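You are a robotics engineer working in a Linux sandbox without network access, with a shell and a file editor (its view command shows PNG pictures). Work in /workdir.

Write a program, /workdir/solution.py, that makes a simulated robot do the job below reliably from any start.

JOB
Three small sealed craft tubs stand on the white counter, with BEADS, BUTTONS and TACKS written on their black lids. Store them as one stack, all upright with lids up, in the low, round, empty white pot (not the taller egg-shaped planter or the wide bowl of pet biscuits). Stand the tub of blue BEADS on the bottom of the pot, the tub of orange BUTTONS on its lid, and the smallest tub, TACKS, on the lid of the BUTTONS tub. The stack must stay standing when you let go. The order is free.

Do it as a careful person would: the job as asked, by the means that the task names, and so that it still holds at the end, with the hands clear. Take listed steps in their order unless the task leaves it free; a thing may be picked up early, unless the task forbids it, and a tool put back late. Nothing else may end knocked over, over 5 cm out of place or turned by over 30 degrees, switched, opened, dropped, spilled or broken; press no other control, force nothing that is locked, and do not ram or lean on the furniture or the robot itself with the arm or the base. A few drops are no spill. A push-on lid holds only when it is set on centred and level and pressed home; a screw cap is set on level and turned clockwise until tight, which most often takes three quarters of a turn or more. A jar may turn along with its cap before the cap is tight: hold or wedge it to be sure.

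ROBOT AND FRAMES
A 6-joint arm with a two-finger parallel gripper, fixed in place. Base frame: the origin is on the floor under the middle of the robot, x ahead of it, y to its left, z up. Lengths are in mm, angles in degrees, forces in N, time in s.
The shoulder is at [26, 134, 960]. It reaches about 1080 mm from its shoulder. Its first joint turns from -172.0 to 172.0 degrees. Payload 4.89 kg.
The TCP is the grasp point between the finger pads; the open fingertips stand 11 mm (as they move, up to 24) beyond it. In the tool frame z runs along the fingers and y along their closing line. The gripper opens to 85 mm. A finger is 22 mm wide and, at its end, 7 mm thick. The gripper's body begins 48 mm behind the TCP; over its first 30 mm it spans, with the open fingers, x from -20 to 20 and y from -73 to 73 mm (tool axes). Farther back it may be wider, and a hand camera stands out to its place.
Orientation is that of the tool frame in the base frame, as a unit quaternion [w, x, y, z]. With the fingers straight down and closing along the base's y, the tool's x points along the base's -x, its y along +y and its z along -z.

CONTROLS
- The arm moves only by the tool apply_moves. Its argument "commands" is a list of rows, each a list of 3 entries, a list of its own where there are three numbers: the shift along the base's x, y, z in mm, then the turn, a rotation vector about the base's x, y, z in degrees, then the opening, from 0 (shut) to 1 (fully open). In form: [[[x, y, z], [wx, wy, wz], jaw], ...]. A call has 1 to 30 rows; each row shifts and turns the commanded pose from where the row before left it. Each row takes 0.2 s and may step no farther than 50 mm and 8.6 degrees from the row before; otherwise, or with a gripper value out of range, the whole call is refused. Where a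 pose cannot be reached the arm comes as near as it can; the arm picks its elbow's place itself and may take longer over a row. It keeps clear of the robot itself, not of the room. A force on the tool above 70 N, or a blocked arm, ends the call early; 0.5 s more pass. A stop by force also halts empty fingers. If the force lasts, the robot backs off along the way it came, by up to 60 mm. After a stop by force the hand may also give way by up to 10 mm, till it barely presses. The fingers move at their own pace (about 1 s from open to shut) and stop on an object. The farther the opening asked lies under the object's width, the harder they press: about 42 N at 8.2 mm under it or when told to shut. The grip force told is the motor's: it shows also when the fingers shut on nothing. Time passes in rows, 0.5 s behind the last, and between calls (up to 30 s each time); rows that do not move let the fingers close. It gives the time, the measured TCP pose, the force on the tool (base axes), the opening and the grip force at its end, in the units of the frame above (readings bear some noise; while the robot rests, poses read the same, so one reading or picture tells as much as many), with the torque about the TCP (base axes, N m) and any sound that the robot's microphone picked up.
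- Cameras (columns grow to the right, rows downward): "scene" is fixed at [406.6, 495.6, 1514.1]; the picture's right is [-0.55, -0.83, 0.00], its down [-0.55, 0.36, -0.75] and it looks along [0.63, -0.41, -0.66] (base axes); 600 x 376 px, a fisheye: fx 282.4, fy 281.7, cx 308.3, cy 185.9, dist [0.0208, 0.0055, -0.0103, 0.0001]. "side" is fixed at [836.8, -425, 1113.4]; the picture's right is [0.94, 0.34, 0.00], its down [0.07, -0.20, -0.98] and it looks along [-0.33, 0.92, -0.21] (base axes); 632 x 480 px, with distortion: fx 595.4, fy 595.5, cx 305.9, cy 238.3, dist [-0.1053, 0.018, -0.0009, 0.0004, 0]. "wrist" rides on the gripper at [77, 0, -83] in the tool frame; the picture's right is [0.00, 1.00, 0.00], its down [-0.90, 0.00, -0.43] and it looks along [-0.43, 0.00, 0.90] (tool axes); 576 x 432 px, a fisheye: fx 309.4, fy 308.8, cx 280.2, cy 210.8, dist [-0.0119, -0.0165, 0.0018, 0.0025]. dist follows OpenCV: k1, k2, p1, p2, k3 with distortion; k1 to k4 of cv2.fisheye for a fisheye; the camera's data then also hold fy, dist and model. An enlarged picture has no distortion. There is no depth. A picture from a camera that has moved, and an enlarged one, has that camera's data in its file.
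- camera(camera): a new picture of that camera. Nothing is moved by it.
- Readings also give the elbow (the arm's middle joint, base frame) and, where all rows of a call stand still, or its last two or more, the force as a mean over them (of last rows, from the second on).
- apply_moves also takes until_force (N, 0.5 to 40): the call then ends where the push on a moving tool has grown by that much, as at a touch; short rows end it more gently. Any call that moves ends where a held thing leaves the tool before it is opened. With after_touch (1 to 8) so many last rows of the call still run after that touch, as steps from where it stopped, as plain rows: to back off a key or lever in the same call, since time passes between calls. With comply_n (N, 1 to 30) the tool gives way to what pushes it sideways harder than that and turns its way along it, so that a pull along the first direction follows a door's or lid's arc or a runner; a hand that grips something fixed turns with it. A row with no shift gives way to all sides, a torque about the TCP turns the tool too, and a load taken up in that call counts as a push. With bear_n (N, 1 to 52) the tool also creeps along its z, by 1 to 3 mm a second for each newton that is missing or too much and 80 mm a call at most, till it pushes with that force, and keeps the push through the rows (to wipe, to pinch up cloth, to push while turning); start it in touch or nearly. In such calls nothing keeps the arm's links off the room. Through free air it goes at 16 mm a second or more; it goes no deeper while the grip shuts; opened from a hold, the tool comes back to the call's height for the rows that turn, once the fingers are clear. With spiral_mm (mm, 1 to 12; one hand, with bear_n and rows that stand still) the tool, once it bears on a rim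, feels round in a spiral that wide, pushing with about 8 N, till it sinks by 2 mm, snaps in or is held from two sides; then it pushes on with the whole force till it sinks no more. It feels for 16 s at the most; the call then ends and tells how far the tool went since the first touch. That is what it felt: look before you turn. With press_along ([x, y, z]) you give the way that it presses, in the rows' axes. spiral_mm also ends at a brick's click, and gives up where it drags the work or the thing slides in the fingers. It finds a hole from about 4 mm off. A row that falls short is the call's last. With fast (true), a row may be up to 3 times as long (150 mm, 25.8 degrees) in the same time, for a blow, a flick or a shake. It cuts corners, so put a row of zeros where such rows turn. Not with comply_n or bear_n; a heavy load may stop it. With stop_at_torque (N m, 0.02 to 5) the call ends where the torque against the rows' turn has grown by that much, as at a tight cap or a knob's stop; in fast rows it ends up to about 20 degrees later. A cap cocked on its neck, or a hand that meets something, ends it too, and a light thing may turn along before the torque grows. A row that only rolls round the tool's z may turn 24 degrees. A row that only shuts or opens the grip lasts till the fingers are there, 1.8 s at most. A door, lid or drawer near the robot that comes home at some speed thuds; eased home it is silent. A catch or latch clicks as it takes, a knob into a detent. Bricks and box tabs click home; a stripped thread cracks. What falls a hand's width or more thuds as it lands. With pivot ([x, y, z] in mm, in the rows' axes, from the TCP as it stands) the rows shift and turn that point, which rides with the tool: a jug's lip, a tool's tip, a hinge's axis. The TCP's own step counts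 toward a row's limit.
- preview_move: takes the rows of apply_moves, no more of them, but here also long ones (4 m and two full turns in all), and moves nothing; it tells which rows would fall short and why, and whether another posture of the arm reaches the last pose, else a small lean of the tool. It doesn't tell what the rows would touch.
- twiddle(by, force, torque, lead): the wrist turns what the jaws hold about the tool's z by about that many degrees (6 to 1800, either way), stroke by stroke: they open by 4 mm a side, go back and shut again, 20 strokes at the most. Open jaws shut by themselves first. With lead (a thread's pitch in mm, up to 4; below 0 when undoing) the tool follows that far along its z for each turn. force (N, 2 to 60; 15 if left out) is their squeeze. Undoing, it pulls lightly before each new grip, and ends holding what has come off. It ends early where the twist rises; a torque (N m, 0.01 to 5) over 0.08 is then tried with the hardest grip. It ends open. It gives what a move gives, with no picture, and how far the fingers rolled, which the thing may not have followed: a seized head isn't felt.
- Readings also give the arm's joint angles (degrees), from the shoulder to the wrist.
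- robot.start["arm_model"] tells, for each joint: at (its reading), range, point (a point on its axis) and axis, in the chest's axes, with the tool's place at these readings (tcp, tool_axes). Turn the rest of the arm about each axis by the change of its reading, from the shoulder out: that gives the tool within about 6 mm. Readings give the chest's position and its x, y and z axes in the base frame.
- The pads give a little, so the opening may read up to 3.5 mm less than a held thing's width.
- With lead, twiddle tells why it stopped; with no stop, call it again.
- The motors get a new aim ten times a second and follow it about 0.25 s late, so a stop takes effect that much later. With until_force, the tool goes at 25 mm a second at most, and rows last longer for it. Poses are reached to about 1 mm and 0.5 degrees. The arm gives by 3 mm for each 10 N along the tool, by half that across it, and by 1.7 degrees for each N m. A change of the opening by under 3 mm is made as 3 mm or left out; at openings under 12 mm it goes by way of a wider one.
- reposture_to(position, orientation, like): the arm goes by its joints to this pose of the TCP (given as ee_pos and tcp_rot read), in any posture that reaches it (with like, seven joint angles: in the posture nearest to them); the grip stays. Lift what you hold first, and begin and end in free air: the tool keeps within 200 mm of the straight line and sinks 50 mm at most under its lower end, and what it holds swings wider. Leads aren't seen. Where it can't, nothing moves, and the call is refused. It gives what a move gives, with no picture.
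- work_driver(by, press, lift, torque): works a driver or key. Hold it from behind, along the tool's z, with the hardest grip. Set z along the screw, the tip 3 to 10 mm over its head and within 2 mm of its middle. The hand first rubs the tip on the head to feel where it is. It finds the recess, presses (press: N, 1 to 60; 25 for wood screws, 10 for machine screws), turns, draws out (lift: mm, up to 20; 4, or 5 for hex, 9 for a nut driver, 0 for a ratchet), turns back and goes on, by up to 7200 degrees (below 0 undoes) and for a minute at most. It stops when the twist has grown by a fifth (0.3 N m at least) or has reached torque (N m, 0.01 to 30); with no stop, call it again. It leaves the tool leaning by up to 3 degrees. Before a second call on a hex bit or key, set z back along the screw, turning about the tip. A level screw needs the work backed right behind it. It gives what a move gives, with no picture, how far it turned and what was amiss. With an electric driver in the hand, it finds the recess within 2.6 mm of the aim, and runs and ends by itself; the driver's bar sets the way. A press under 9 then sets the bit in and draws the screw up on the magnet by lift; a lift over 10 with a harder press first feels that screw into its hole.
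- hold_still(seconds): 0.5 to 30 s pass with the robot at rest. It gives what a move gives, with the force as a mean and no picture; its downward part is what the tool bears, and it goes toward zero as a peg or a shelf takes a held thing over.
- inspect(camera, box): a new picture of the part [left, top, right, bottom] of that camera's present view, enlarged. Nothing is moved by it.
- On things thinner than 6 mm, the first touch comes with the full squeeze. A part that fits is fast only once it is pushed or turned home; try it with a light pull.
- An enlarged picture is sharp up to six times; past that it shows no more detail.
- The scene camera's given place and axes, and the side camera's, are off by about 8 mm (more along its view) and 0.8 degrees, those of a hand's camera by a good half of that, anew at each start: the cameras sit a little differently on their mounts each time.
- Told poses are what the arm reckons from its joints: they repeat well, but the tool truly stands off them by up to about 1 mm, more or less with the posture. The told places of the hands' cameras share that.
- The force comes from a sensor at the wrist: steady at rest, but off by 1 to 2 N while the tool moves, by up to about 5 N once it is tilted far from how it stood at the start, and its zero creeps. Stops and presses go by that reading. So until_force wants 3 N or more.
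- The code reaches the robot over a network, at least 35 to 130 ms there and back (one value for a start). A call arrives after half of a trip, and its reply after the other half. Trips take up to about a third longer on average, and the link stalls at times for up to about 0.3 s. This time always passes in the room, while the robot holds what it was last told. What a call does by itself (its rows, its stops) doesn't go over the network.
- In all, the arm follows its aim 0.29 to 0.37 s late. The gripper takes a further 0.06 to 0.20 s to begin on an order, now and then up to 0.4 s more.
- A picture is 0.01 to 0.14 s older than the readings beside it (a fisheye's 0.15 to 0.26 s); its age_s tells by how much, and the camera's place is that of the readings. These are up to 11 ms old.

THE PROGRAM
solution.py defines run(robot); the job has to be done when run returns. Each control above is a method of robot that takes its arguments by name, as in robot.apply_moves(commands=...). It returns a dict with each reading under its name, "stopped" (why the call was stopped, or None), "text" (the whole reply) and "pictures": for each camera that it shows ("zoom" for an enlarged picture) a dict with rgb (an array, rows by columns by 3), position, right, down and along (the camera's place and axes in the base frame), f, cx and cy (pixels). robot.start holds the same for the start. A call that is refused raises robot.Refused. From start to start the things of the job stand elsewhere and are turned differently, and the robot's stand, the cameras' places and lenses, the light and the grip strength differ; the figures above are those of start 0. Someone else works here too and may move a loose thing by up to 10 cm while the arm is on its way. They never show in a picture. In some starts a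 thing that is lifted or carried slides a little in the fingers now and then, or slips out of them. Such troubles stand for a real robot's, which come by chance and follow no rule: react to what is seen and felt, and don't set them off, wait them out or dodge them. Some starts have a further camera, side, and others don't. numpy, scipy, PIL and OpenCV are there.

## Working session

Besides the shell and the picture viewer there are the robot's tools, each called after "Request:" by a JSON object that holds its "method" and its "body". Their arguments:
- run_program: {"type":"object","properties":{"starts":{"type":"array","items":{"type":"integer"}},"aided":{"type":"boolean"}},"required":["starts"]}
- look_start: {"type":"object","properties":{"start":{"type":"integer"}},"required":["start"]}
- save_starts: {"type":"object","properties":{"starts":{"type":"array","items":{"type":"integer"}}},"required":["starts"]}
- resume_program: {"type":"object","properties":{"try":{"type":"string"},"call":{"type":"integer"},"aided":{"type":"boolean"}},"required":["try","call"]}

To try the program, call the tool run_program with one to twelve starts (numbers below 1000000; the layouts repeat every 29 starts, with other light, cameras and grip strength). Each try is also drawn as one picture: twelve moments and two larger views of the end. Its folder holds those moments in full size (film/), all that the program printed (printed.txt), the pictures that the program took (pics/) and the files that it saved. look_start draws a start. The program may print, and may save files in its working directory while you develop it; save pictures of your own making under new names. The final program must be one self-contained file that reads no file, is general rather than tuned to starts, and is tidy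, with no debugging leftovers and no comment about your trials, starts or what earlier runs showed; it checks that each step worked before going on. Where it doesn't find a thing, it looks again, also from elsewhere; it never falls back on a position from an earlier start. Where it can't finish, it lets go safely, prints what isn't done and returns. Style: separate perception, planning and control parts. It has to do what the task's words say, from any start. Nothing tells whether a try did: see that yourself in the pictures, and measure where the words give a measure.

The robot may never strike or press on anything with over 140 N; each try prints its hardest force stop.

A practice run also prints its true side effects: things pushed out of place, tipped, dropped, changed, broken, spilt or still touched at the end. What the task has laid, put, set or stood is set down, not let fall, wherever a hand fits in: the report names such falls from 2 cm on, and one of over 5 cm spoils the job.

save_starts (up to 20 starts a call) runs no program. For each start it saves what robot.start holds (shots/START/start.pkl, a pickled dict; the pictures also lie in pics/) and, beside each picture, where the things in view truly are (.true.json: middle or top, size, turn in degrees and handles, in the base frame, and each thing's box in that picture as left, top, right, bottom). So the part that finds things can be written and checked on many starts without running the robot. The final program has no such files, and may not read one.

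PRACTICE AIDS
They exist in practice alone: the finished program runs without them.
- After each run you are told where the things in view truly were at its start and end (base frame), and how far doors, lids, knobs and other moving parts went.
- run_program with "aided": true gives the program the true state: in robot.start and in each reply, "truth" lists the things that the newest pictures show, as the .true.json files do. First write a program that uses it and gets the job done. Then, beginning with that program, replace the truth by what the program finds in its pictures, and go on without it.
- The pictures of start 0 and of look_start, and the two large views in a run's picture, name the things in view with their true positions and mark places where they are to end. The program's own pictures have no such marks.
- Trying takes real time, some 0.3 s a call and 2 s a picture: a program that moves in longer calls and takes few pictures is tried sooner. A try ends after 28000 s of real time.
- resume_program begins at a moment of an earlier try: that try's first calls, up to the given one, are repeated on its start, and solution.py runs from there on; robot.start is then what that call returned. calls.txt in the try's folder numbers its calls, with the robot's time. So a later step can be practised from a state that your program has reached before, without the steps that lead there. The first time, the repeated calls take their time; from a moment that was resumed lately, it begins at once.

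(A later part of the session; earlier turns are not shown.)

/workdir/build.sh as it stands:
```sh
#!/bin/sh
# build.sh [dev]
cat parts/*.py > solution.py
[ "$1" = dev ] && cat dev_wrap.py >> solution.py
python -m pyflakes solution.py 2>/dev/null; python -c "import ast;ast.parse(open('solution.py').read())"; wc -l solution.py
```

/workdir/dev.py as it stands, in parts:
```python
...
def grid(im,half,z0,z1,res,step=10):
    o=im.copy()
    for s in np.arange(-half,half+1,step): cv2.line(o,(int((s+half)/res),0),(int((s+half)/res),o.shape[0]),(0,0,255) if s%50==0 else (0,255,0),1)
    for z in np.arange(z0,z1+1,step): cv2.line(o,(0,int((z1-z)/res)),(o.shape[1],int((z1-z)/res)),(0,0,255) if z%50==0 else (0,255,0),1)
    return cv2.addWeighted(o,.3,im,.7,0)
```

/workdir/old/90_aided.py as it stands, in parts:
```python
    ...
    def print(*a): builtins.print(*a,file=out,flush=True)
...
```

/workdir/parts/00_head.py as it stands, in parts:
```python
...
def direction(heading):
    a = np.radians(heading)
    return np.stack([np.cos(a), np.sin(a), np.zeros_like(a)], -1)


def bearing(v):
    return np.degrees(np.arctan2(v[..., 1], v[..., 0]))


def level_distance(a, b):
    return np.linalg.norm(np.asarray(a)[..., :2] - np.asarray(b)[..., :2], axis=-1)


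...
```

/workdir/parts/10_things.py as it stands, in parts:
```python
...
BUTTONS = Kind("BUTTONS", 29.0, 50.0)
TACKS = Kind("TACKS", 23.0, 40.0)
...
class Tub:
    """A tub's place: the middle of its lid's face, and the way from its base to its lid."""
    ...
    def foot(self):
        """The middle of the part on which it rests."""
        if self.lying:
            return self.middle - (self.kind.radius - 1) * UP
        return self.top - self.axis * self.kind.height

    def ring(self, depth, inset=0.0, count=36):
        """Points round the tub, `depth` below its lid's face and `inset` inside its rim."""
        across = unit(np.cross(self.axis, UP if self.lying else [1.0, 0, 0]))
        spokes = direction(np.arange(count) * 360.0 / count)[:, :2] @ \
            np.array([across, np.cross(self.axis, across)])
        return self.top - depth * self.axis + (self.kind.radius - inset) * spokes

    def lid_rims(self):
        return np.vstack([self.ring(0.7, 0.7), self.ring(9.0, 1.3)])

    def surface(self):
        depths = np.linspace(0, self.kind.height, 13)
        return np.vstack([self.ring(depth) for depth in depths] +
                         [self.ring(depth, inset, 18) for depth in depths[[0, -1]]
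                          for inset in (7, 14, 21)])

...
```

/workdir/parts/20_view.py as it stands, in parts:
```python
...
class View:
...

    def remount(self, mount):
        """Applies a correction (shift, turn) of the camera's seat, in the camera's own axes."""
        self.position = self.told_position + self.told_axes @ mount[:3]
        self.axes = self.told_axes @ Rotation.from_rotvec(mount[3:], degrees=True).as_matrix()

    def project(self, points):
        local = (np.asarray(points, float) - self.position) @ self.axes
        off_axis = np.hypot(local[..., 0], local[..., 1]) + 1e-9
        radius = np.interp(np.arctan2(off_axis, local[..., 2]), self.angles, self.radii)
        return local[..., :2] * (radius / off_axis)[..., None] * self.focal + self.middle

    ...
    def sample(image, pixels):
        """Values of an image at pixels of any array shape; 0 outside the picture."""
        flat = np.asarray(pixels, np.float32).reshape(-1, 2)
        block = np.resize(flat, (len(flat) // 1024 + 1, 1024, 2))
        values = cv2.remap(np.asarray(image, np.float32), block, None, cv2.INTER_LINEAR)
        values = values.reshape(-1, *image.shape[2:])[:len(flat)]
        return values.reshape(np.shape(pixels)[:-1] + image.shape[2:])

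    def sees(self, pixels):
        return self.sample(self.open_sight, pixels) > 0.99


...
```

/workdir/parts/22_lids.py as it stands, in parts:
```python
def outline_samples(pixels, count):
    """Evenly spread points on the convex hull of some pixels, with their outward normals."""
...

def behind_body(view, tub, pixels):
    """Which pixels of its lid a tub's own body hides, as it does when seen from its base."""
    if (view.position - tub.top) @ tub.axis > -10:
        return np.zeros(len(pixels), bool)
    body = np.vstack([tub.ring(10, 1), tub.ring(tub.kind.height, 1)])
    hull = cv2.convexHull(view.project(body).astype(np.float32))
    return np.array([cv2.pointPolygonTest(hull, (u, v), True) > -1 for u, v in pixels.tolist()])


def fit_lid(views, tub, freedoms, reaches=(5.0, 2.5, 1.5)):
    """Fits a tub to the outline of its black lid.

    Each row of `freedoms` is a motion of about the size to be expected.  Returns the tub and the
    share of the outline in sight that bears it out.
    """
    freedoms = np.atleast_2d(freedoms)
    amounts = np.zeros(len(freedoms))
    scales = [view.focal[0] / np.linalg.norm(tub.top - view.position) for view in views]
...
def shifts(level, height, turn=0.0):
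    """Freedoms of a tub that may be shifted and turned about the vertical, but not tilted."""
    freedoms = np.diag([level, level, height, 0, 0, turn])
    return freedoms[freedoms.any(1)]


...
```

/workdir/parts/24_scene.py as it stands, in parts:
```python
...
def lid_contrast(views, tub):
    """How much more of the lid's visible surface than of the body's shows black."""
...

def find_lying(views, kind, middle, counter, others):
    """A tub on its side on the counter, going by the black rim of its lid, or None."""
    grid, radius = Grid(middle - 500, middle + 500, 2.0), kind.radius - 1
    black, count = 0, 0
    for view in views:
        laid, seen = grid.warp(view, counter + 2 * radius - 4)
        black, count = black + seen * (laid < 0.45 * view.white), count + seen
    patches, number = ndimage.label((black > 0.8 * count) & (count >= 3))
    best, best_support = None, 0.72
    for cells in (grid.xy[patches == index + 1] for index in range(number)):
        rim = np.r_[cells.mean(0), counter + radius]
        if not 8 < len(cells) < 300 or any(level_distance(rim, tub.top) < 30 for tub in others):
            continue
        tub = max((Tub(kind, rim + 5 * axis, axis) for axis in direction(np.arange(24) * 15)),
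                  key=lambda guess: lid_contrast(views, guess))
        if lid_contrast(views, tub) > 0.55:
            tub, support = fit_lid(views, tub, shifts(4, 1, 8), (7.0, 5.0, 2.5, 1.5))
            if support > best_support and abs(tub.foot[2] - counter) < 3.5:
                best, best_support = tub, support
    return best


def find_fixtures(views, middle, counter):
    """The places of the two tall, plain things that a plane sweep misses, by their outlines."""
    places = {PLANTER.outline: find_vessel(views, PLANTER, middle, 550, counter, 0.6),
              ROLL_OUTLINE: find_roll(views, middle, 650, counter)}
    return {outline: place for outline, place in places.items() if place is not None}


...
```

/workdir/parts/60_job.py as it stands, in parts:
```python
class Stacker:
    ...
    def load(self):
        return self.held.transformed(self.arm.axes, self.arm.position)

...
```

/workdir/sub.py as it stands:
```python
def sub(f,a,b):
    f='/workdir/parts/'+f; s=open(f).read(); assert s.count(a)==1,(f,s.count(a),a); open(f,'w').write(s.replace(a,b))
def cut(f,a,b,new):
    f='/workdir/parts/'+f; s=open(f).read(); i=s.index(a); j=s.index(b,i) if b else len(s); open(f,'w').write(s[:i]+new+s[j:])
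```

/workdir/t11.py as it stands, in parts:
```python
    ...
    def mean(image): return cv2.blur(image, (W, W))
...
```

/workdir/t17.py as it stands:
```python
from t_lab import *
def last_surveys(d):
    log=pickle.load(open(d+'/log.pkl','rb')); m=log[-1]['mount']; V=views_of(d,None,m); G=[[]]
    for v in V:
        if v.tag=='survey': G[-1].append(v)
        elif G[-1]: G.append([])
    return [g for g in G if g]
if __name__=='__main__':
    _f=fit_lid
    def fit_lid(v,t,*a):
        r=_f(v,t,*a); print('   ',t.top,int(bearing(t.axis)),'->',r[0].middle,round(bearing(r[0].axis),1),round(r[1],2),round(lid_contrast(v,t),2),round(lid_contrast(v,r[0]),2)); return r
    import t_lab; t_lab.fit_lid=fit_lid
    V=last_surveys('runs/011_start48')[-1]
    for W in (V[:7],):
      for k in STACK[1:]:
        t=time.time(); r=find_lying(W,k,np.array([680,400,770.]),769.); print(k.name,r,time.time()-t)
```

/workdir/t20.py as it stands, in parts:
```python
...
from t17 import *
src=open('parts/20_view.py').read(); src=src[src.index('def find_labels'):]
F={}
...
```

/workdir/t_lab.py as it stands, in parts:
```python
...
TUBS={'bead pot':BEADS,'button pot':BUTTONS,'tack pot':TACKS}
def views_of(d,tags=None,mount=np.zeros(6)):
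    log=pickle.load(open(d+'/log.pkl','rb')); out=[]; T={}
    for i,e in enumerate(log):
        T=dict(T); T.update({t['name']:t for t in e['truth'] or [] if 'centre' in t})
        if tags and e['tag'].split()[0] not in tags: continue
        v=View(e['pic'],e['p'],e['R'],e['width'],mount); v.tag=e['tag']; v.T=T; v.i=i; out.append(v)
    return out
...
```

```bash
cd /workdir; for s in 5 18 30; do echo == $s; grep "find_lying\|plan_grasp\|plan_parking\|!! \(pick\|park\|aim\|set_down\|survey\)\|t90" runs/015_start$s/detail.txt | sed 's/gla\[.*//' | cut -c1-175 | head -24; done
```

```text
== 5
  47.2    plan_grasp -> ([643.2 257.5 803.1 -26.2 -39. ], 66.00, 19.28)
 118.9    find_lying -> TAC[651.6 242.6 790.5]ax[-0.08, -1.0, 0.0]
 118.9    plan_grasp -> ([970.2 123.6 831.4   7.7   3. ], 78.00, 30.02)
 134.9  look22 [961.1 121.3 931.    7.7   3.1] w 78.1 F [-0.1, 0.0, 1.1] bea[970. 124. 800.] but[697. 171. 795.] tac[653. 263. 792.]t90
 138.0  look23 [970.8 124.7 867.7   7.7   2.9] w 78.1 F [0.2, -0.3, 0.5] bea[970. 124. 800.] but[697. 171. 795.] tac[653. 263. 792.]t90
 146.3  look24 [971.1 125.1 862.8   7.7   2.7] w 57.9 F [0.1, -0.3, -1.1] bea[970. 126. 830.] but[697. 171. 795.] tac[653. 263. 792.]t90
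 150.3 !! aim Trouble('BEADS slipped out of the fingers') [884.6 157.2 973.4  12.1   3. ] 0.0
 185.2    find_lying -> TAC[651.7 242.6 790.6]ax[-0.09, -1.0, 0.0]
 185.2    plan_grasp -> ([955.3  78.4 832.2   5.    0. ], 78.00, 14.44)
 201.2  look32 [951.8  77.3 931.9   5.2  -0.2] w 78.4 F [-0.2, -0.4, 0.5] bea[956.  79. 800.] but[697. 171. 795.] tac[653. 263. 792.]t90
 204.3  look33 [956.7  79.9 868.2   5.2  -0.2] w 78.4 F [0.0, -0.2, 0.8] bea[956.  79. 800.] but[697. 171. 795.] tac[653. 263. 792.]t90
 212.6  look34 [956.1  79.2 863.2   4.8   0.4] w 57.6 F [0.0, 0.0, -1.4] bea[956.  80. 830.] but[697. 171. 795.] tac[653. 263. 792.]t90
 219.7  look35 [529.4 358.6 949.2  37.1   0.3] w 57.3 F [-0.1, -0.1, -0.1] bea[529. 359. 916.] but[697. 171. 795.] tac[653. 263. 792.]t90 
 226.4  look36 [529.1 359.3 851.7  37.6   0.4] w 57.3 F [-0.1, -0.2, -0.3] bea[528. 360. 818.] but[697. 171. 795.] tac[653. 263. 792.]t90 
 232.1  look37 [528.5 359.9 838.2  37.6   0.4] w 57.3 F [0.2, -0.2, 0.7] bea[528. 360. 805.] but[697. 171. 795.] tac[653. 263. 792.]t90 
 241.8  look38 [528.2 359.7 928.6  37.6   0.4] w 85.1 F [0.4, 0.0, 0.0] bea[528. 360. 805.] but[697. 171. 795.] tac[653. 263. 792.]t90 
 241.8    plan_grasp -> ([697.5 170.6 813.1  -5.    0. ], 78.00, 28.43)
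 249.3  look39 [698.2 170.3 912.8  -4.9  -0.1] w 78.1 F [0.5, 0.0, 0.9] bea[528. 360. 805.] but[697. 171. 795.] tac[653. 263. 792.]t90 
 252.4  look40 [697.8 172.1 849.   -4.9  -0.3] w 78.1 F [0.4, -0.3, 0.9] bea[528. 360. 805.] but[697. 171. 795.] tac[653. 263. 792.]t90 
 260.7  look41 [699.2 171.3 843.4  -4.8   0.2] w 56.3 F [0.3, 0.1, -1.3] bea[528. 360. 805.] but[698. 172. 824.] tac[653. 263. 792.]t90 
 266.2  look42 [528.8 359.3 930.5  37.6   0.2] w 55.0 F [0.2, -0.4, 0.2] bea[528. 360. 805.] but[527. 359. 908.] tac[653. 263. 792.]t90 
 270.5  look43 [528.4 359.7 898.3  37.6  -0. ] w 55.0 F [0.4, 0.2, -0.2] bea[528. 360. 805.] but[527. 359. 875.] tac[653. 263. 792.]t90 
 276.6  look44 [528.  359.5 883.1  37.6   0.2] w 55.0 F [0.1, -0.2, 1.2] bea[528. 360. 805.] but[527. 359. 860.] tac[653. 263. 792.]t90 
 286.2  look45 [528.3 359.7 972.9  37.6   0.3] w 85.1 F [0.4, -0.3, 0.0] bea[528. 360. 805.] but[527. 359. 860.] tac[653. 263. 792.]t90 
== 18
  47.4    plan_grasp -> ([ 787.9 -133.1  803.3 -170.4  -39. ], 66.00, 29.55)
 131.7    find_lying -> TAC[1142.5  433.2  790.6]ax[0.98, 0.2, 0.0]
 131.7    plan_grasp -> ([ 813.7 -294.7  830.7    3.6  -15. ], 68.00, 8.44)
 155.9  look22 [ 814.7 -294.5  931.4    3.6  -14.7] w 68.0 F [0.5, -0.3, -0.2] bea[ 811. -295.  800.] but[588.  74. 795.] tac[ 799. -125.  792.]t90
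 159.2  look23 [ 812.1 -294.8  867.2    3.6  -15.3] w 68.0 F [0.6, 0.2, -0.6] bea[ 811. -295.  800.] but[588.  74. 795.] tac[ 799. -125.  792.]t90
 167.6 !! pick Trouble('BEADS slipped out of the fingers') [ 812.  -294.7  862.4    3.7  -14.8] 0.0
 201.9    find_lying -> TAC[ 781.7 -128.5  790. ]ax[-0.99, -0.17, 0.0]
 201.9    plan_grasp -> ([ 808.8 -283.7  831.7  -90.8   24. ], 78.00, 20.82)
 219.8  look31 [ 808.8 -284.6  931.9  -90.8   23.9] w 78.0 F [1.3, 1.1, -0.2] bea[ 807. -285.  800.] but[588.  74. 795.] tac[ 799. -125.  792.]t90
 222.9  look32 [ 807.9 -284.5  867.1  -90.7   23.9] w 78.0 F [1.1, 0.9, -0.2] bea[ 807. -285.  800.] but[588.  74. 795.] tac[ 799. -125.  792.]t90
 231.7  look33 [ 808.7 -286.6  861.4  -90.8   23.9] w 57.3 F [0.9, 0.5, -2.1] bea[ 809. -286.  830.] but[588.  74. 795.] tac[ 799. -125.  792.]t90
 231.7    plan_parking -> [ 679.9 -149.   768.6]
 237.8  look34 [ 678.3 -150.7  901.4  -13.6   24.1] w 57.3 F [0.4, 0.8, 0.3] bea[ 677. -150.  870.]t1 but[588.  74. 795.] tac[ 799. -125.  792.]t90 
 246.4  look35 [ 678.  -149.5  832.2  -13.5   24. ] w 57.3 F [0.5, 0.5, 0.8] bea[ 677. -149.  800.] but[588.  74. 795.] tac[ 799. -125.  792.]t90 
 256.4  look36 [ 678.2 -149.4  921.5  -13.6   23.9] w 85.3 F [0.5, 0.4, 0.6] bea[ 677. -149.  800.] but[588.  74. 795.] tac[ 799. -125.  792.]t90 
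 256.4    plan_grasp -> ([ 678.  -148.5  832.4  -13.5    0. ], 78.00, 48.76)
 263.5  look37 [ 678.2 -149.1  933.3  -13.6    0.1] w 78.0 F [0.3, 0.1, -0.6] bea[ 677. -149.  800.] but[588.  74. 795.] tac[ 799. -125.  792.]t90 
 266.6  look38 [ 678.2 -148.4  867.4  -13.6    0.1] w 78.0 F [0.8, -0.1, 0.1] bea[ 677. -149.  800.] but[588.  74. 795.] tac[ 799. -125.  792.]t90 
 275.1  look39 [ 678.1 -148.6  862.1  -13.3    0.1] w 57.3 F [0.5, 0.2, -1.9] bea[ 677. -148.  829.] but[588.  74. 795.] tac[ 799. -125.  792.]t90 
 281.5  look40 [755.1 192.9 949.4  15.6  -0.6] w 56.0 F [0.7, 0.3, -0.7] bea[753. 193. 916.] but[588.  74. 795.] tac[ 799. -125.  792.]t90 
 288.8  look41 [755.2 195.4 849.9  15.6  -0.1] w 56.0 F [0.8, 0.4, -1.2] bea[754. 195. 817.]t1 but[588.  74. 795.] tac[ 799. -125.  792.]t90 
 294.4  look42 [755.9 195.5 838.4  15.6  -0.2] w 56.0 F [1.0, 0.6, -0.5] bea[754. 195. 805.]t1 but[588.  74. 795.] tac[ 799. -125.  792.]t90 
 304.9  look43 [755.8 195.4 928.6  15.6  -0.3] w 85.3 F [0.7, 0.5, -0.9] bea[754. 195. 805.] but[588.  74. 795.] tac[ 799. -125.  792.]t90 
 304.9    plan_grasp -> ([590.4  74.1 811.5   7.9   0. ], 78.00, 44.32)
== 30
  45.3    plan_grasp -> ([ 898.1  439.4  802.6 -122.3  -39. ], 66.00, 25.41)
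 117.8    find_lying -> TAC[905.5 439.8 790.8]ax[-0.05, -1.0, 0.0]
 117.8    plan_grasp -> ([843.5 228.6 831.6  16.3   0. ], 78.00, 38.52)
 133.2  look22 [843.7 228.8 931.   16.3   0.1] w 78.5 F [0.0, 0.1, -0.3] bea[844. 231. 800.] but[788. 367. 795.] tac[907. 462. 792.]t90 
 136.1  look23 [844.3 229.1 867.1  16.3   0.1] w 78.5 F [0.0, 0.1, 0.2] bea[844. 231. 800.] but[788. 367. 795.] tac[907. 462. 792.]t90 
 144.1  look24 [843.6 229.3 861.3  16.3   0. ] w 57.6 F [0.0, 0.1, -1.9] bea[844. 231. 830.] but[788. 367. 795.] tac[907. 462. 792.]t90 
 149.9  look25 [547.1 430.4 948.1  41.3  -0.1] w 55.4 F [0.2, 0.4, -0.5] bea[547. 431. 916.] but[788. 367. 795.] tac[907. 462. 792.]t90 
 156.5  look26 [547.9 432.4 851.1  41.3  -0.1] w 55.4 F [-0.2, 0.2, -0.9] bea[548. 433. 819.] but[788. 367. 795.] tac[907. 462. 792.]t90 
 162.0  look27 [548.5 432.8 837.1  41.3   0.4] w 55.4 F [0.3, 0.5, 0.2] bea[548. 434. 805.] but[788. 367. 795.] tac[907. 462. 792.]t90 
 171.3  look28 [548.8 432.9 927.3  41.3   0.4] w 85.3 F [-0.4, 0.0, -0.4] bea[548. 434. 805.] but[788. 367. 795.] tac[907. 462. 792.]t90 
 171.3    plan_grasp -> ([787.9 364.8 812.7  76.6   0. ], 78.00, 32.99)
 178.4  look29 [787.7 364.6 912.7  76.6   0.1] w 78.1 F [-0.1, -0.1, 0.4] bea[548. 434. 805.] but[788. 367. 795.] tac[907. 462. 792.]t90 
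 181.4  look30 [787.6 365.2 847.6  76.6   0.1] w 78.1 F [-0.7, 0.1, 0.4] bea[548. 434. 805.] but[788. 367. 795.] tac[907. 462. 792.]t90 
 189.1  look31 [787.8 365.1 842.9  76.6  -0. ] w 58.0 F [0.2, 0.2, -1.3] bea[548. 434. 805.] but[788. 368. 825.]t1 tac[907. 462. 792.]t90 
 194.6  look32 [547.5 430.6 930.5  41.9  -0. ] w 57.6 F [-0.1, 0.2, -0.6] bea[548. 434. 805.] but[548. 432. 912.] tac[907. 462. 792.]t90 
 198.6  look33 [547.5 431.5 894.5  41.5  -0. ] w 57.6 F [-0.3, 0.3, -0.7] bea[548. 434. 805.] but[548. 433. 876.] tac[907. 462. 792.]t90 
 204.8  look34 [547.5 431.6 879.2  41.5   0.2] w 57.6 F [-0.1, 0.5, 0.6] bea[548. 434. 805.] but[548. 433. 860.]t1 tac[907. 462. 792.]t90 
 214.0  look35 [547.1 431.2 968.8  41.5   0.1] w 85.3 F [-0.5, 0.2, -0.3] bea[548. 434. 805.] but[548. 433. 860.] tac[907. 462. 792.]t90 
 214.0    plan_grasp -> ([906.  447.8 799.8  86.9  45. ], 66.00, 33.08)
 221.5  look36 [905.6 447.3 900.   86.9  45.1] w 66.2 F [-2.4, 1.2, 2.0] bea[548. 434. 805.] but[548. 433. 860.] tac[907. 462. 792.]t90
 224.2  look37 [906.6 447.9 845.4  86.9  44.7] w 66.2 F [-2.5, 1.0, 1.9] bea[548. 434. 805.] but[548. 433. 860.] tac[907. 462. 792.]t90
 232.6  look38 [905.7 447.4 830.1  86.9  45.2] w 46.1 F [-2.7, 1.0, 0.9] bea[548. 434. 805.] but[548. 433. 860.] tac[906. 462. 822.]t90
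 232.6    plan_parking -> [887.9 379.8 768.6]
 258.6    plan_grasp -> ([887.5 379.8 804.1  24.7   0. ], 66.00, 52.21)
```

```bash
cd /workdir && cat > t23.py <<'E'
import t_lab
from t17 import *
_f=fit_lid; C=[]
def fl(v,t,*a):
    r=_f(v,t,*a)
    if t.lying: C.append((r[0],r[1],lid_contrast(v,r[0]),sum(w.sees(w.project(r[0].top)) for w in v)))
    return r
t_lab.fit_lid=fl
if __name__=='__main__':
  V=last_surveys('runs/015_start18')[0][-7:] if 0 else [v for v in views_of('runs/015_start18',None,pickle.load(open('runs/015_start18/log.pkl','rb'))[-1]['mount']) if 15<=v.i<=21]
  find_lying(V,TACKS,np.array([750,-50,770.]),768.6,[])
  for t,s,c,n in C: print(t.top,int(bearing(t.axis)),round(s,2),round(c,2),n)
  rows=[]
  for p in (np.array([1142.5,433.2,790.6]),np.array([781.7,-128.5,790])):
    ims=[]
    for v in V:
        u,w=np.clip(v.project(p).astype(int),0,[575,431]); im=np.pad(v.rgb,((50,50),(50,50),(0,0)))[w:w+100,u:u+100]; ims.append(cv2.resize(im.astype(np.uint8),None,fx=2,fy=2)[:,:,::-1])
    rows.append(np.hstack(ims))
  cv2.imwrite('pics/m.png',np.vstack(rows))
E
python t23.py
```

```text
[ 938.1 -220.6  790.3] -19 0.49 0.56 5
[ 791.9 -126.2  791.1] 12 0.65 0.8 7
[451.3 -42.3 791.1] -78 0.26 0.58 7
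[1160.6  124.5  790.9] 9 0.42 0.58 5
[664.6 266.  761.6] 166 0.37 0.62 5
[519.2 299.7 822.9] 128 0.53 0.56 2
[563.8 408.3 770. ] -165 0.45 0.44 4
[1143.4  433.7  790.7] 9 0.76 0.67 2
```

View /workdir/pics/m.png

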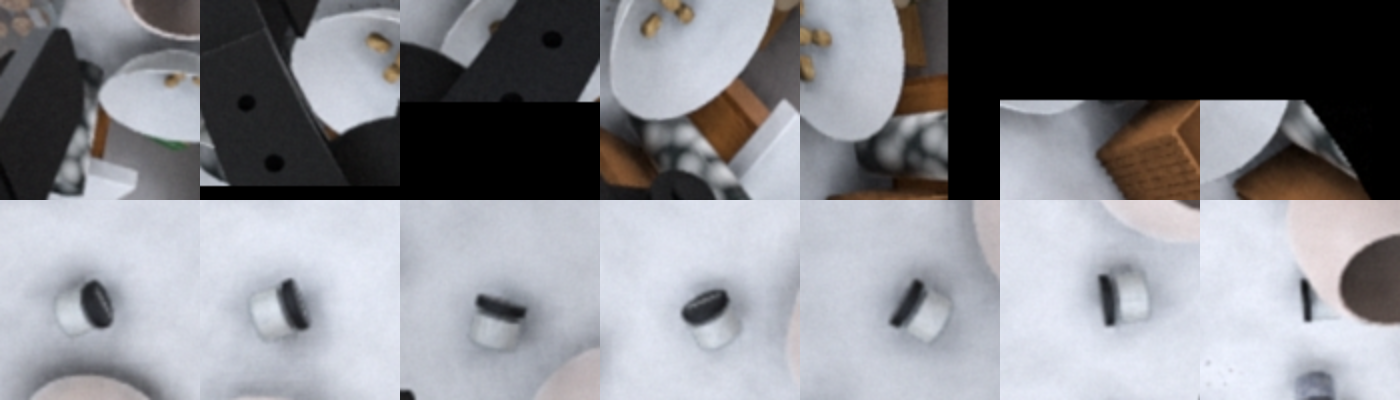

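```bash
cd /workdir && python - <<'E'
from sub import *
cut('24_scene.py','    patches, number = ndimage.label((black','def find_fixtures','''    patches, number = ndimage.label((black > 0.8 * count) & (count >= 4))
    best, best_score = None, 1.55
    for cells in (grid.xy[patches == index + 1] for index in range(number)):
        rim = np.r_[cells.mean(0), counter + radius]
        if not 8 < len(cells) < 300 or any(level_distance(rim, tub.top) < 30 for tub in others):
            continue
        way = max(direction(np.arange(24) * 15),
                  key=lambda axis: lid_contrast(views, Tub(kind, rim + 5 * axis, axis)))
        for axis in (way, -way):
            tub, support = fit_lid(views, Tub(kind, rim + 5 * axis, axis), shifts(4, 1, 8),
                                   (7.0, 5.0, 2.5, 1.5))
            score = support + lid_contrast(views, tub)
            if score > best_score and abs(tub.foot[2] - counter) < 3.5:
                best, best_score = tub, score
    return best


''')
E
cat > t24.py <<'E'
from t23 import *
for d in sys.argv[1:]:
    log=pickle.load(open(d+'/log.pkl','rb'))
    for V in last_surveys(d):
        V=V[-7:]; T=V[-1].T
        for n,k in TUBS.items():
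            if n in T and T[n]['tilt']>80:
                C.clear(); c=np.array(T[n]['centre']); t0=time.time(); r=find_lying(V,k,np.r_[(c[:2]+T['glazed pot']['centre'][:2])/2,770],769.,[])
                near=[(round(s,2),round(x,2),int(bearing(t.axis))) for t,s,x,_ in C if level_distance(t.top,c)<50]
                far=max([s+x for t,s,x,_ in C if level_distance(t.top,c)>=50 and abs(t.foot[2]-769)<3.5]+[0])
                print(d[5:],k.name,None if r is None else r.middle-c,near,'false',round(far,2),round(time.time()-t0,1))
E
python t24.py runs/011_start48 runs/012_start48 runs/013_start{0,7,14} runs/015_start{5,18,30}
```

```text
011_start48 BUTTONS [-2.  -0.7 -1.5] [(0.99, np.float64(0.92), -56), (0.72, np.float64(0.43), 123)] false 1.02 7.9
012_start48 BUTTONS [-2.2 -1.1 -2.6] [(0.97, np.float64(0.95), -56), (0.72, np.float64(0.51), 123)] false 0.9 8.2
012_start48 BUTTONS [-1.6 -1.3 -2.7] [(1.0, np.float64(0.78), -14), (0.68, np.float64(0.53), 165)] false 0.96 11.0
012_start48 BUTTONS [-1.7 -1.  -2.4] [(0.91, np.float64(0.74), 7), (0.91, np.float64(0.79), -172)] false 1.12 8.8
012_start48 BUTTONS [-1.2 -1.7 -2.2] [(0.94, np.float64(0.87), 151), (0.83, np.float64(0.66), -28)] false 0.91 8.8
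013_start0 BUTTONS [ 0.1  0.3 -2. ] [(0.89, np.float64(0.89), -106), (0.87, np.float64(0.6), 73)] false 1.14 10.1
013_start7 BUTTONS [-0.3 -1.4 -1.4] [(0.92, np.float64(0.91), 87), (0.86, np.float64(0.64), -92)] false 1.13 11.0
013_start14 BUTTONS [ 0.7  0.9 -1. ] [(0.91, np.float64(0.85), -173), (0.9, np.float64(0.81), 5)] false 1.05 7.0
015_start5 TACKS [ 0.2 -0.4 -1.5] [(0.93, np.float64(0.96), -94), (0.84, np.float64(0.62), 85)] false 1.26 8.2
015_start5 TACKS [ 0.4 -0.5 -1.4] [(0.97, np.float64(0.98), -94), (0.88, np.float64(0.6), 85)] false 1.07 7.0
015_start18 TACKS [ 3.5 -0.2 -1.8] [(0.66, np.float64(0.82), 12), (0.74, np.float64(0.87), -171)] false 1.05 5.3
015_start18 TACKS [ 2.4 -0.2 -2. ] [(0.84, np.float64(0.88), -170), (0.76, np.float64(0.88), 8)] false 1.27 9.0
015_start30 TACKS [-0.4 -2.3 -1.1] [(0.84, np.float64(0.82), -93), (0.75, np.float64(0.34), 81)] false 1.05 9.1
```

```bash
cd /workdir && cat > t25.py <<'E'
from t17 import *
def flank_edges(views,tub,inset,thr):
    found=[]
    for view in views:
        body=np.vstack([tub.ring(10,inset),tub.ring(tub.kind.height,inset)])
        points,normals=outline_samples(view.project(body),48)
        lid=cv2.convexHull(view.project(tub.lid_rims()).astype(np.float32))
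        clear=view.sees(points)&np.array([cv2.pointPolygonTest(lid,(u,v),True)<-4 for u,v in points.tolist()])
        line=view.sample(view.rgb,points[:,None]+np.arange(-2,3)[:,None]*normals[:,None])
        found.extend((np.ptp(line,axis=1).max(1)>thr*view.white)[clear])
    return np.mean(found)
for d in sys.argv[1:]:
    for V in last_surveys(d):
        V=V[-7:]; T=V[-1].T
        for n,k in TUBS.items():
            if n in T and T[n]['tilt']>80:
                c=np.array(T[n]['centre']); r=find_lying(V,k,np.r_[c[:2],770],769.,[]); w=Tub(k,r.top-10*r.axis,-r.axis)
                print(d[5:],k.name,r.middle-c,[(round(float(flank_edges(V,r,i,t)),2),round(float(flank_edges(V,w,i,t)),2)) for i,t in((2,.04),(2,.06),(3,.05),(1,.05))])
E
python t25.py runs/011_start48 runs/012_start48 runs/013_start{0,7,14} runs/015_start{5,18,30}
```

```text
011_start48 BUTTONS [-2.  -0.7 -1.5] [(0.96, 0.06), (0.9, 0.04), (0.93, 0.04), (0.93, 0.04)]
012_start48 BUTTONS [-2.2 -1.1 -2.6] [(1.0, 0.05), (0.98, 0.03), (1.0, 0.04), (0.98, 0.05)]
012_start48 BUTTONS [-1.6 -1.3 -2.7] [(0.97, 0.01), (0.89, 0.0), (0.95, 0.0), (0.92, 0.0)]
012_start48 BUTTONS [-1.7 -1.  -2.4] [(1.0, 0.23), (0.96, 0.08), (0.99, 0.16), (0.98, 0.13)]
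012_start48 BUTTONS [-1.2 -1.7 -2.2] [(0.97, 0.07), (0.93, 0.02), (0.96, 0.04), (0.95, 0.05)]
013_start0 BUTTONS [ 0.1  0.3 -2. ] [(1.0, 0.04), (0.91, 0.01), (1.0, 0.02), (0.99, 0.02)]
013_start7 BUTTONS [-0.4 -1.4 -1.4] [(1.0, 0.26), (0.99, 0.07), (1.0, 0.14), (0.98, 0.14)]
013_start14 BUTTONS [ 0.7  0.9 -1. ] [(1.0, 0.42), (0.98, 0.27), (1.0, 0.34), (0.99, 0.33)]
015_start5 TACKS [ 0.2 -0.4 -1.5] [(0.98, 0.28), (0.94, 0.11), (0.94, 0.15), (0.98, 0.17)]
015_start5 TACKS [ 0.4 -0.5 -1.4] [(0.97, 0.27), (0.9, 0.14), (0.94, 0.2), (0.95, 0.18)]
015_start18 TACKS [ 3.3  0.1 -1.9] [(0.95, 0.17), (0.81, 0.01), (0.89, 0.06), (0.9, 0.05)]
015_start18 TACKS [ 2.4 -0.2 -2. ] [(0.87, 0.07), (0.84, 0.01), (0.86, 0.03), (0.87, 0.02)]
015_start30 TACKS [-0.4 -2.3 -1.1] [(0.96, 0.22), (0.92, 0.08), (0.94, 0.11), (0.95, 0.14)]
```

```bash
cd /workdir && python - <<'E'
from sub import *
cut('22_lids.py','def behind_body','def fit_lid','''def behind_body(view, tub, pixels):
    """Which pixels of its lid a tub's own body hides, as it does when seen from its base."""
    if (view.position - tub.top) @ tub.axis > -10:
        return np.zeros(len(pixels), bool)
    return view.depth_in_outline(tub.body_rims(), pixels) > -1


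''')
sub('10_things.py','''    def surface(self):''','''    def body_rims(self):
        return np.vstack([self.ring(10.0, 2.0), self.ring(self.kind.height, 2.0)])

    def surface(self):''')
sub('20_view.py','''    def remount(self''','''    def depth_in_outline(self, points, pixels):
        """How far pixels lie inside (above 0) or outside the outline of some points."""
        hull = cv2.convexHull(self.project(points).astype(np.float32))
        return np.array([cv2.pointPolygonTest(hull, (u, v), True) for u, v in pixels.tolist()])

    def remount(self''')
sub('24_scene.py','def find_lying(','''def body_support(views, tub):
    """The share of the body's outline along which the views show an edge."""
    edges = []
    for view in views:
        points, normals = outline_samples(view.project(tub.body_rims()), 48)
        clear = view.sees(points) & (view.depth_in_outline(tub.lid_rims(), points) < -4)
        across = view.sample(view.rgb, points[:, None] + np.arange(-2, 3)[:, None] * normals[:, None])
        edges.extend(np.ptp(across[clear], axis=1).max(1) > 0.05 * view.white)
    return np.mean(edges) if edges else 0.0


def find_lying(''')
sub('24_scene.py','None, 1.55','None, 2.3')
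sub('24_scene.py','score = support + lid_contrast(views, tub)','score = support + lid_contrast(views, tub) + body_support(views, tub)')
E
python t24.py runs/011_start48 runs/012_start48 runs/013_start{0,7,14} runs/015_start{5,18,30} | cut -c1-48
cat > t26.py <<'E'
from t17 import *
# false positives: search for lying tubs where none lies
for d in sorted(glob.glob('runs/011_*')+glob.glob('runs/010_*')):
    if 'start48' in d: continue
    V=last_surveys(d)[0][-7:]; T=V[-1].T; f=np.mean([T[n]['centre'] for n in TUBS],0)
    print(d[5:],[find_lying(V,k,f,769.5,[]) for k in (BUTTONS,TACKS)])
E
python t26.py
```

```text
011_start48 BUTTONS [-2.  -0.7 -1.5] [(0.99, np.
012_start48 BUTTONS [-2.2 -1.1 -2.6] [(0.97, np.
012_start48 BUTTONS [-1.6 -1.3 -2.7] [(1.0, np.f
012_start48 BUTTONS [-1.7 -1.  -2.4] [(0.91, np.
012_start48 BUTTONS [-1.2 -1.7 -2.2] [(0.94, np.
013_start0 BUTTONS [ 0.1  0.3 -2.1] [(0.89, np.f
013_start7 BUTTONS [-0.3 -1.4 -1.4] [(0.92, np.f
013_start14 BUTTONS [ 0.7  0.9 -1. ] [(0.91, np.
015_start5 TACKS [ 0.2 -0.4 -1.5] [(0.93, np.flo
015_start5 TACKS [ 0.4 -0.5 -1.4] [(0.97, np.flo
015_start18 TACKS [ 3.5 -0.2 -1.8] [(0.66, np.fl
015_start18 TACKS [ 2.4 -0.2 -2. ] [(0.84, np.fl
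015_start30 TACKS [-0.4 -2.3 -1.1] [(0.84, np.fl
010_start31 [None, None]
010_start33 [None, None]
010_start34 [None, None]
010_start37 [None, None]
010_start38 [None, None]
010_start39 [None, None]
010_start43 [None, None]
010_start44 [None, None]
010_start45 [None, None]
010_start47 [None, None]
011_start43 [None, None]
011_start46 [None, None]
011_start49 [None, None]
011_start52 [None, None]
011_start53 [None, None]
011_start54 [None, None]
011_start56 [None, None]
011_start57 [None, None]
```

```bash
cd /workdir && ./build.sh && awk 'length>100{print FILENAME": "FNR": "length}' solution.py; python - <<'E'
import ast,re
s=open('/workdir/solution.py').read(); t=ast.parse(s)
names=[n.name for n in ast.walk(t) if isinstance(n,(ast.FunctionDef,ast.ClassDef))]+[x.id for n in t.body if isinstance(n,ast.Assign) for tt in n.targets for x in ast.walk(tt) if isinstance(x,ast.Name)]
print('used once:',[n for n in set(names) if len(re.findall(r'\b'+n+r'\b',s))<2])
print(re.findall(r'open\(|pickle|truth|start ?\d',s))
L=s.split('\n')
for i,l in enumerate(L):
    if re.match(r'(def|class|# ---|@dataclass)',l) and i>2 and not L[i-1].startswith(('@','#')) and not(L[i-1]=='' and L[i-2]==''): print('blank lines',i+1,l)
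E
sed -n '/^class Stacker/,$p' solution.py
```

```text
1343 solution.py
solution.py: 430: 101
solution.py: 447: 102
solution.py: 457: 102
solution.py: 511: 101
solution.py: 648: 102
solution.py: 1102: 103
solution.py: 1254: 101
used once: []
[]
blank lines 74 @dataclass(frozen=True)
blank lines 205 # --------------------------------------------------------------------------------------------
blank lines 209 class View:
blank lines 506 class Grid:
blank lines 696 # --------------------------------------------------------------------------------------------
blank lines 955 def arc_poses(kinematics, radius, sweep):
blank lines 978 # --------------------------------------------------------------------------------------------
blank lines 982 class Trouble(Exception):
class Stacker:
    """Carries out the job, checking each step by sight or touch."""

    MOST_MOVES = 30
    MOST_IN_VAIN = 8            # attempts in a row that get hold of nothing

    def __init__(self, robot):
        self.arm = Arm(robot)
        self.kinematics = self.arm.kinematics
        self.survey_level = self.kinematics.base[2] + SURVEY_HEIGHT
        self.mount = None       # correction of the hand camera's seat
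        self.scene = None
        self.held = None        # the tub in the hand, in the tool frame
        self.load_seen = False  # whether the last look could measure that tub
        self.setbacks = dict.fromkeys(STACK, 0)
        self.in_vain = 0

    # ---- looking

    def look(self):
        picture = self.arm.picture()
        return View(picture, self.arm.position, self.arm.axes, self.arm.opening,
                    np.zeros(6) if self.mount is None else self.mount)

    def tour(self, poses):
        """Views from a row of high poses, beginning at its nearer end."""
        ends = [len(between(self.arm.pose, pose)) for pose in poses[[0, -1]]]
        views = []
        for pose in poses if ends[0] <= ends[1] else poses[::-1]:
            self.move(self.kinematics.drawn_in(between(self.arm.pose, pose)), step=45)
            views.append(self.look())
        return views

    def survey(self):
        """Finds the pot, the tubs and what is in the way; looks from more places as needed."""
        self.move(raised(self.kinematics, self.arm.pose, self.survey_level))
        self.arm.set_opening(FULL_OPEN)
        views, missing = [], "the tubs"
        places = [self.scene.pot] + [tub.top for tub in self.scene.tubs.values()] if self.scene else []
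        for radius, sweep in SEARCH_ARCS:
            if views or not places:
                views += self.tour(arc_poses(self.kinematics, radius, sweep))
                places += [tub.top for tub in find_lids(views, 12.0, 0.5)]
            if not places:
                continue
            focus = (np.min(places, 0) + np.max(places, 0)) / 2
            views += self.tour(orbit_poses(self.kinematics, focus))
            if self.scene is None:
                self.mount = calibrate_mount(views)
            lids = find_lids(views)
            if not lids and self.scene is None:
                continue
            counter = self.scene.counter if self.scene else counter_height(lids)
            pot = find_vessel(views, POT, focus, 550, counter)
            if pot is None:
                missing = "the pot"
                continue
            tubs = place_tubs(lids, counter, pot)
            for kind in STACK:
                tub = tubs.get(kind) or find_lying(views, kind, focus, counter, tubs.values())
                if tub is not None:
                    tubs[kind] = tub
            missing = " and ".join(kind.name for kind in STACK if kind not in tubs)
            if not missing:
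                fixtures = {**(self.scene.fixtures if self.scene else {}),
                            **find_fixtures(views, focus, counter)}
                self.scene = map_scene(views, counter, pot, tubs, fixtures)
                return
            places.append(pot)
        raise Impasse(f"could not find {missing}")

    def look_at_load(self):
        """Measures the held tub anew.  Returns the view, with that tub masked out."""
        view = self.look()
        self.check_grip()
        tub = fit_held(view, self.load)
        self.load_seen = tub is not None
        self.hold(tub or self.load)
        view.hide(self.load.surface())
        return view

    def look_at_seat(self, view):
        """Measures anew the pot and the lid on which the held tub belongs."""
        scene = self.scene
        pot = find_vessel([view], POT, scene.pot, 120, scene.counter, 0.4)
        if pot is not None:
            scene.move_pot(pot)
        below = scene.below(self.held.kind)
        if below is None:
            return pot is not None
        below = find_near(view, below, 20)
        if below is not None:
            scene.tubs[below.kind] = below
        return below is not None

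    # ---- moving

    @property
    def load(self):
        return self.held.transformed(self.arm.axes, self.arm.position)

    def hold(self, tub):
        self.held = tub.transformed(self.arm.axes.T, -self.arm.axes.T @ self.arm.position)

    def check_grip(self):
        if self.held and self.arm.opening < self.held.kind.radius:
            name, self.held = self.held.kind.name, None
            raise Trouble(f"{name} slipped out of the fingers")

    def space(self, without=None):
        return Space(self.kinematics, self.scene.points(without), self.scene.counter)

    def move(self, way, **options):
        stopped = self.arm.follow(way, **options)
        if stopped:
            self.arm.rest()
        self.check_grip()
        if stopped:
            raise Trouble(f"the hand met something ({stopped})")

    def rise(self, lift, step=15.0):
        self.move(raised(self.kinematics, self.arm.pose, self.arm.position[2] + lift), step=step)

    def travel(self, goal):
        """Goes to a pose, or as near to it as the arm reaches, clear of all that is known."""
        way = plan_route(self.space(self.held and self.held.kind), self.arm.pose,
                         self.kinematics.drawn_in(goal), self.arm.opening,
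                         self.held and load_balls(self.held))
        if way is None:
            raise Trouble("there is no free way")
        self.move(way)

    # ---- the steps

    def pick(self, kind):
        """Closes in on a tub, looking again on the way, and lifts it."""
        tub = self.scene.tubs[kind]
        grasp, opening, room = plan_grasp(self.space(kind), tub, self.setbacks[kind])
        if room < -3:
            raise Trouble(f"there is no room to take {kind.name}")
        self.arm.set_opening(opening)
        self.travel(shifted(grasp, 100 * UP))
        last_look = 35 + max(grasp[4] - 35, 0)      # a leaning camera needs height to see the lid
        for lift, pace in ((last_look, dict(step=20)), (0, dict(step=10, until_force=8))):
            tub = find_near(self.look(), tub, 9)
            if tub is None:
                raise Trouble(f"{kind.name} is not where it was")
            grasp = shifted(grasp, grip_point(tub) - grip_point(self.scene.tubs[kind]))
            self.scene.tubs[kind] = tub
            self.move(self.kinematics.drawn_in([shifted(grasp, lift * UP)]), **pace)
        self.arm.set_opening(0)
        if abs(self.arm.opening - 2 * kind.radius + 2) > 5:
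            self.arm.set_opening(opening)
            raise Trouble(f"the fingers did not close on {kind.name}")
        self.hold(tub)
        self.in_vain = 0
        self.rise(30)
        self.look_at_load()

    def aim(self, heading):
        """Brings the held tub over its seat, as both are seen now, and down to just above it."""
        kind, scene = self.held.kind, self.scene
        clear = max(scene.seat(kind)[2] + 40, scene.counter + POT.height + 25)

        def over_seat(height, ahead=0):
            spot = np.r_[scene.seat(kind)[:2], height] + ahead * direction(heading)
            return resting_pose(self.held, spot, heading)

        planned = scene.seat(kind)
        for height, ahead in ((0, 0), (20, 45), (20, -45), (60, 90)):
            self.travel(over_seat(clear + height, ahead))
            if self.look_at_seat(self.look_at_load()):
                break
        else:
            raise Trouble(f"the seat for {kind.name} is not in sight")
        if level_distance(planned, scene.seat(kind)) > 10:
            return False
        self.move([over_seat(clear - 10)], step=10)
        self.move([over_seat(scene.seat(kind)[2] + 14)], step=10, until_force=4)
        pot = find_vessel([self.look_at_load()], POT, scene.pot, 120, scene.counter, 0.4)
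        if pot is not None and level_distance(pot, scene.pot) > 6:
            self.rise(clear - self.load.foot[2])
            scene.move_pot(pot)
            return False
        return True

    def set_down(self, spot):
        """Lowers the held tub till it is felt and seen to rest on a spot, then lets go."""
        kind, heading = self.held.kind, self.arm.pose[3]
        for height, pace in ((8, dict(step=4, until_force=4)), (-7, dict(step=1, until_force=3))):
            touched = self.arm.follow([resting_pose(self.held, spot + height * UP, heading)], **pace)
            if touched:
                break
        self.look_at_load()
        gap = self.load.foot[2] - spot[2]
        if not -4.5 < gap < (15 if touched and not self.load_seen else 4.5):
            raise Trouble(f"{kind.name} does not come to rest")
        self.scene.tubs[kind] = self.load.shifted(-gap * UP)
        self.held = None
        self.arm.set_opening(self.arm.opening + 9)
        self.rise(40, step=10)
        self.arm.set_opening(FULL_OPEN)
        self.rise(50)
        tub = find_near(self.look(), self.scene.tubs[kind], 15)
        if tub is None:
            raise Trouble(f"{kind.name} is not where it was set down")
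        self.scene.tubs[kind] = tub

    def park(self):
        """Sets the held tub on a free spot of the counter, or else back where it came from."""
        space, origin = self.space(self.held.kind), self.scene.tubs[self.held.kind].foot
        spot = plan_parking(space, self.scene, self.held, origin)
        pose, _ = plan_placing(space, self.held, spot)
        if pose is None:
            raise Trouble(f"there is no free spot for {self.held.kind.name}")
        self.travel(shifted(pose, 70 * UP))
        self.look_at_load()
        self.move([resting_pose(self.held, spot + 14 * UP, pose[3])], step=10, until_force=4)
        self.set_down(spot)

    def store(self, kind):
        """Puts a tub on its seat, or parks it if the grip that it took does not fit the pot."""
        self.pick(kind)
        for _ in range(0 if self.load.lying else 4):
            pose, room = plan_placing(self.space(kind), self.held, self.scene.seat(kind))
            if room < 5:
                break
            if self.aim(pose[3]):
                self.set_down(self.scene.seat(kind))
                return
        self.park()

    def check_stack(self):
        """Draws back and sees that the stack still stands."""
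        self.rise(70, step=30)
        if find_near(self.look(), self.scene.tubs[STACK[-1]], 6) is None:
            raise Trouble("the stack does not stand as it was left")

    def run(self):
        stale = True
        for _ in range(self.MOST_MOVES):
            try:
                if self.held:
                    self.park()
                if stale:
                    self.survey()
                    stale = False
                if self.scene.to_do():
                    self.store(self.scene.to_do()[0])
                if not self.scene.to_do():
                    self.check_stack()
                    return
            except Trouble as trouble:
                self.in_vain += 1
                if self.in_vain > self.MOST_IN_VAIN:
                    raise Impasse(trouble) from trouble
                print(f"Trying again: {trouble}.")
                stale = True
                self.setbacks[(self.scene and self.scene.to_do() or STACK)[0]] += 1
        raise Impasse("too many attempts failed")

    def withdraw(self):
        """Lowers whatever is still held until it rests on something, lets go and draws back."""
        if self.held:
            drop = self.load.foot[2] - self.scene.counter + 5
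            self.arm.follow([shifted(self.arm.pose, -drop * UP)], step=4, until_force=3)
            self.arm.set_opening(self.arm.opening + 12)
        self.arm.follow(raised(self.kinematics, self.arm.pose, self.survey_level))


def run(robot):
    stacker = Stacker(robot)
    try:
        stacker.run()
        print("BEADS, BUTTONS and TACKS stand as one stack in the pot.")
    except (Impasse, robot.Refused) as reason:
        stacker.withdraw()
        left = stacker.scene.to_do() if stacker.scene else STACK
        names = ", ".join(kind.name for kind in left or STACK)
        print(f"Not done, or not confirmed: stacking {names} in the pot ({reason}).")
```

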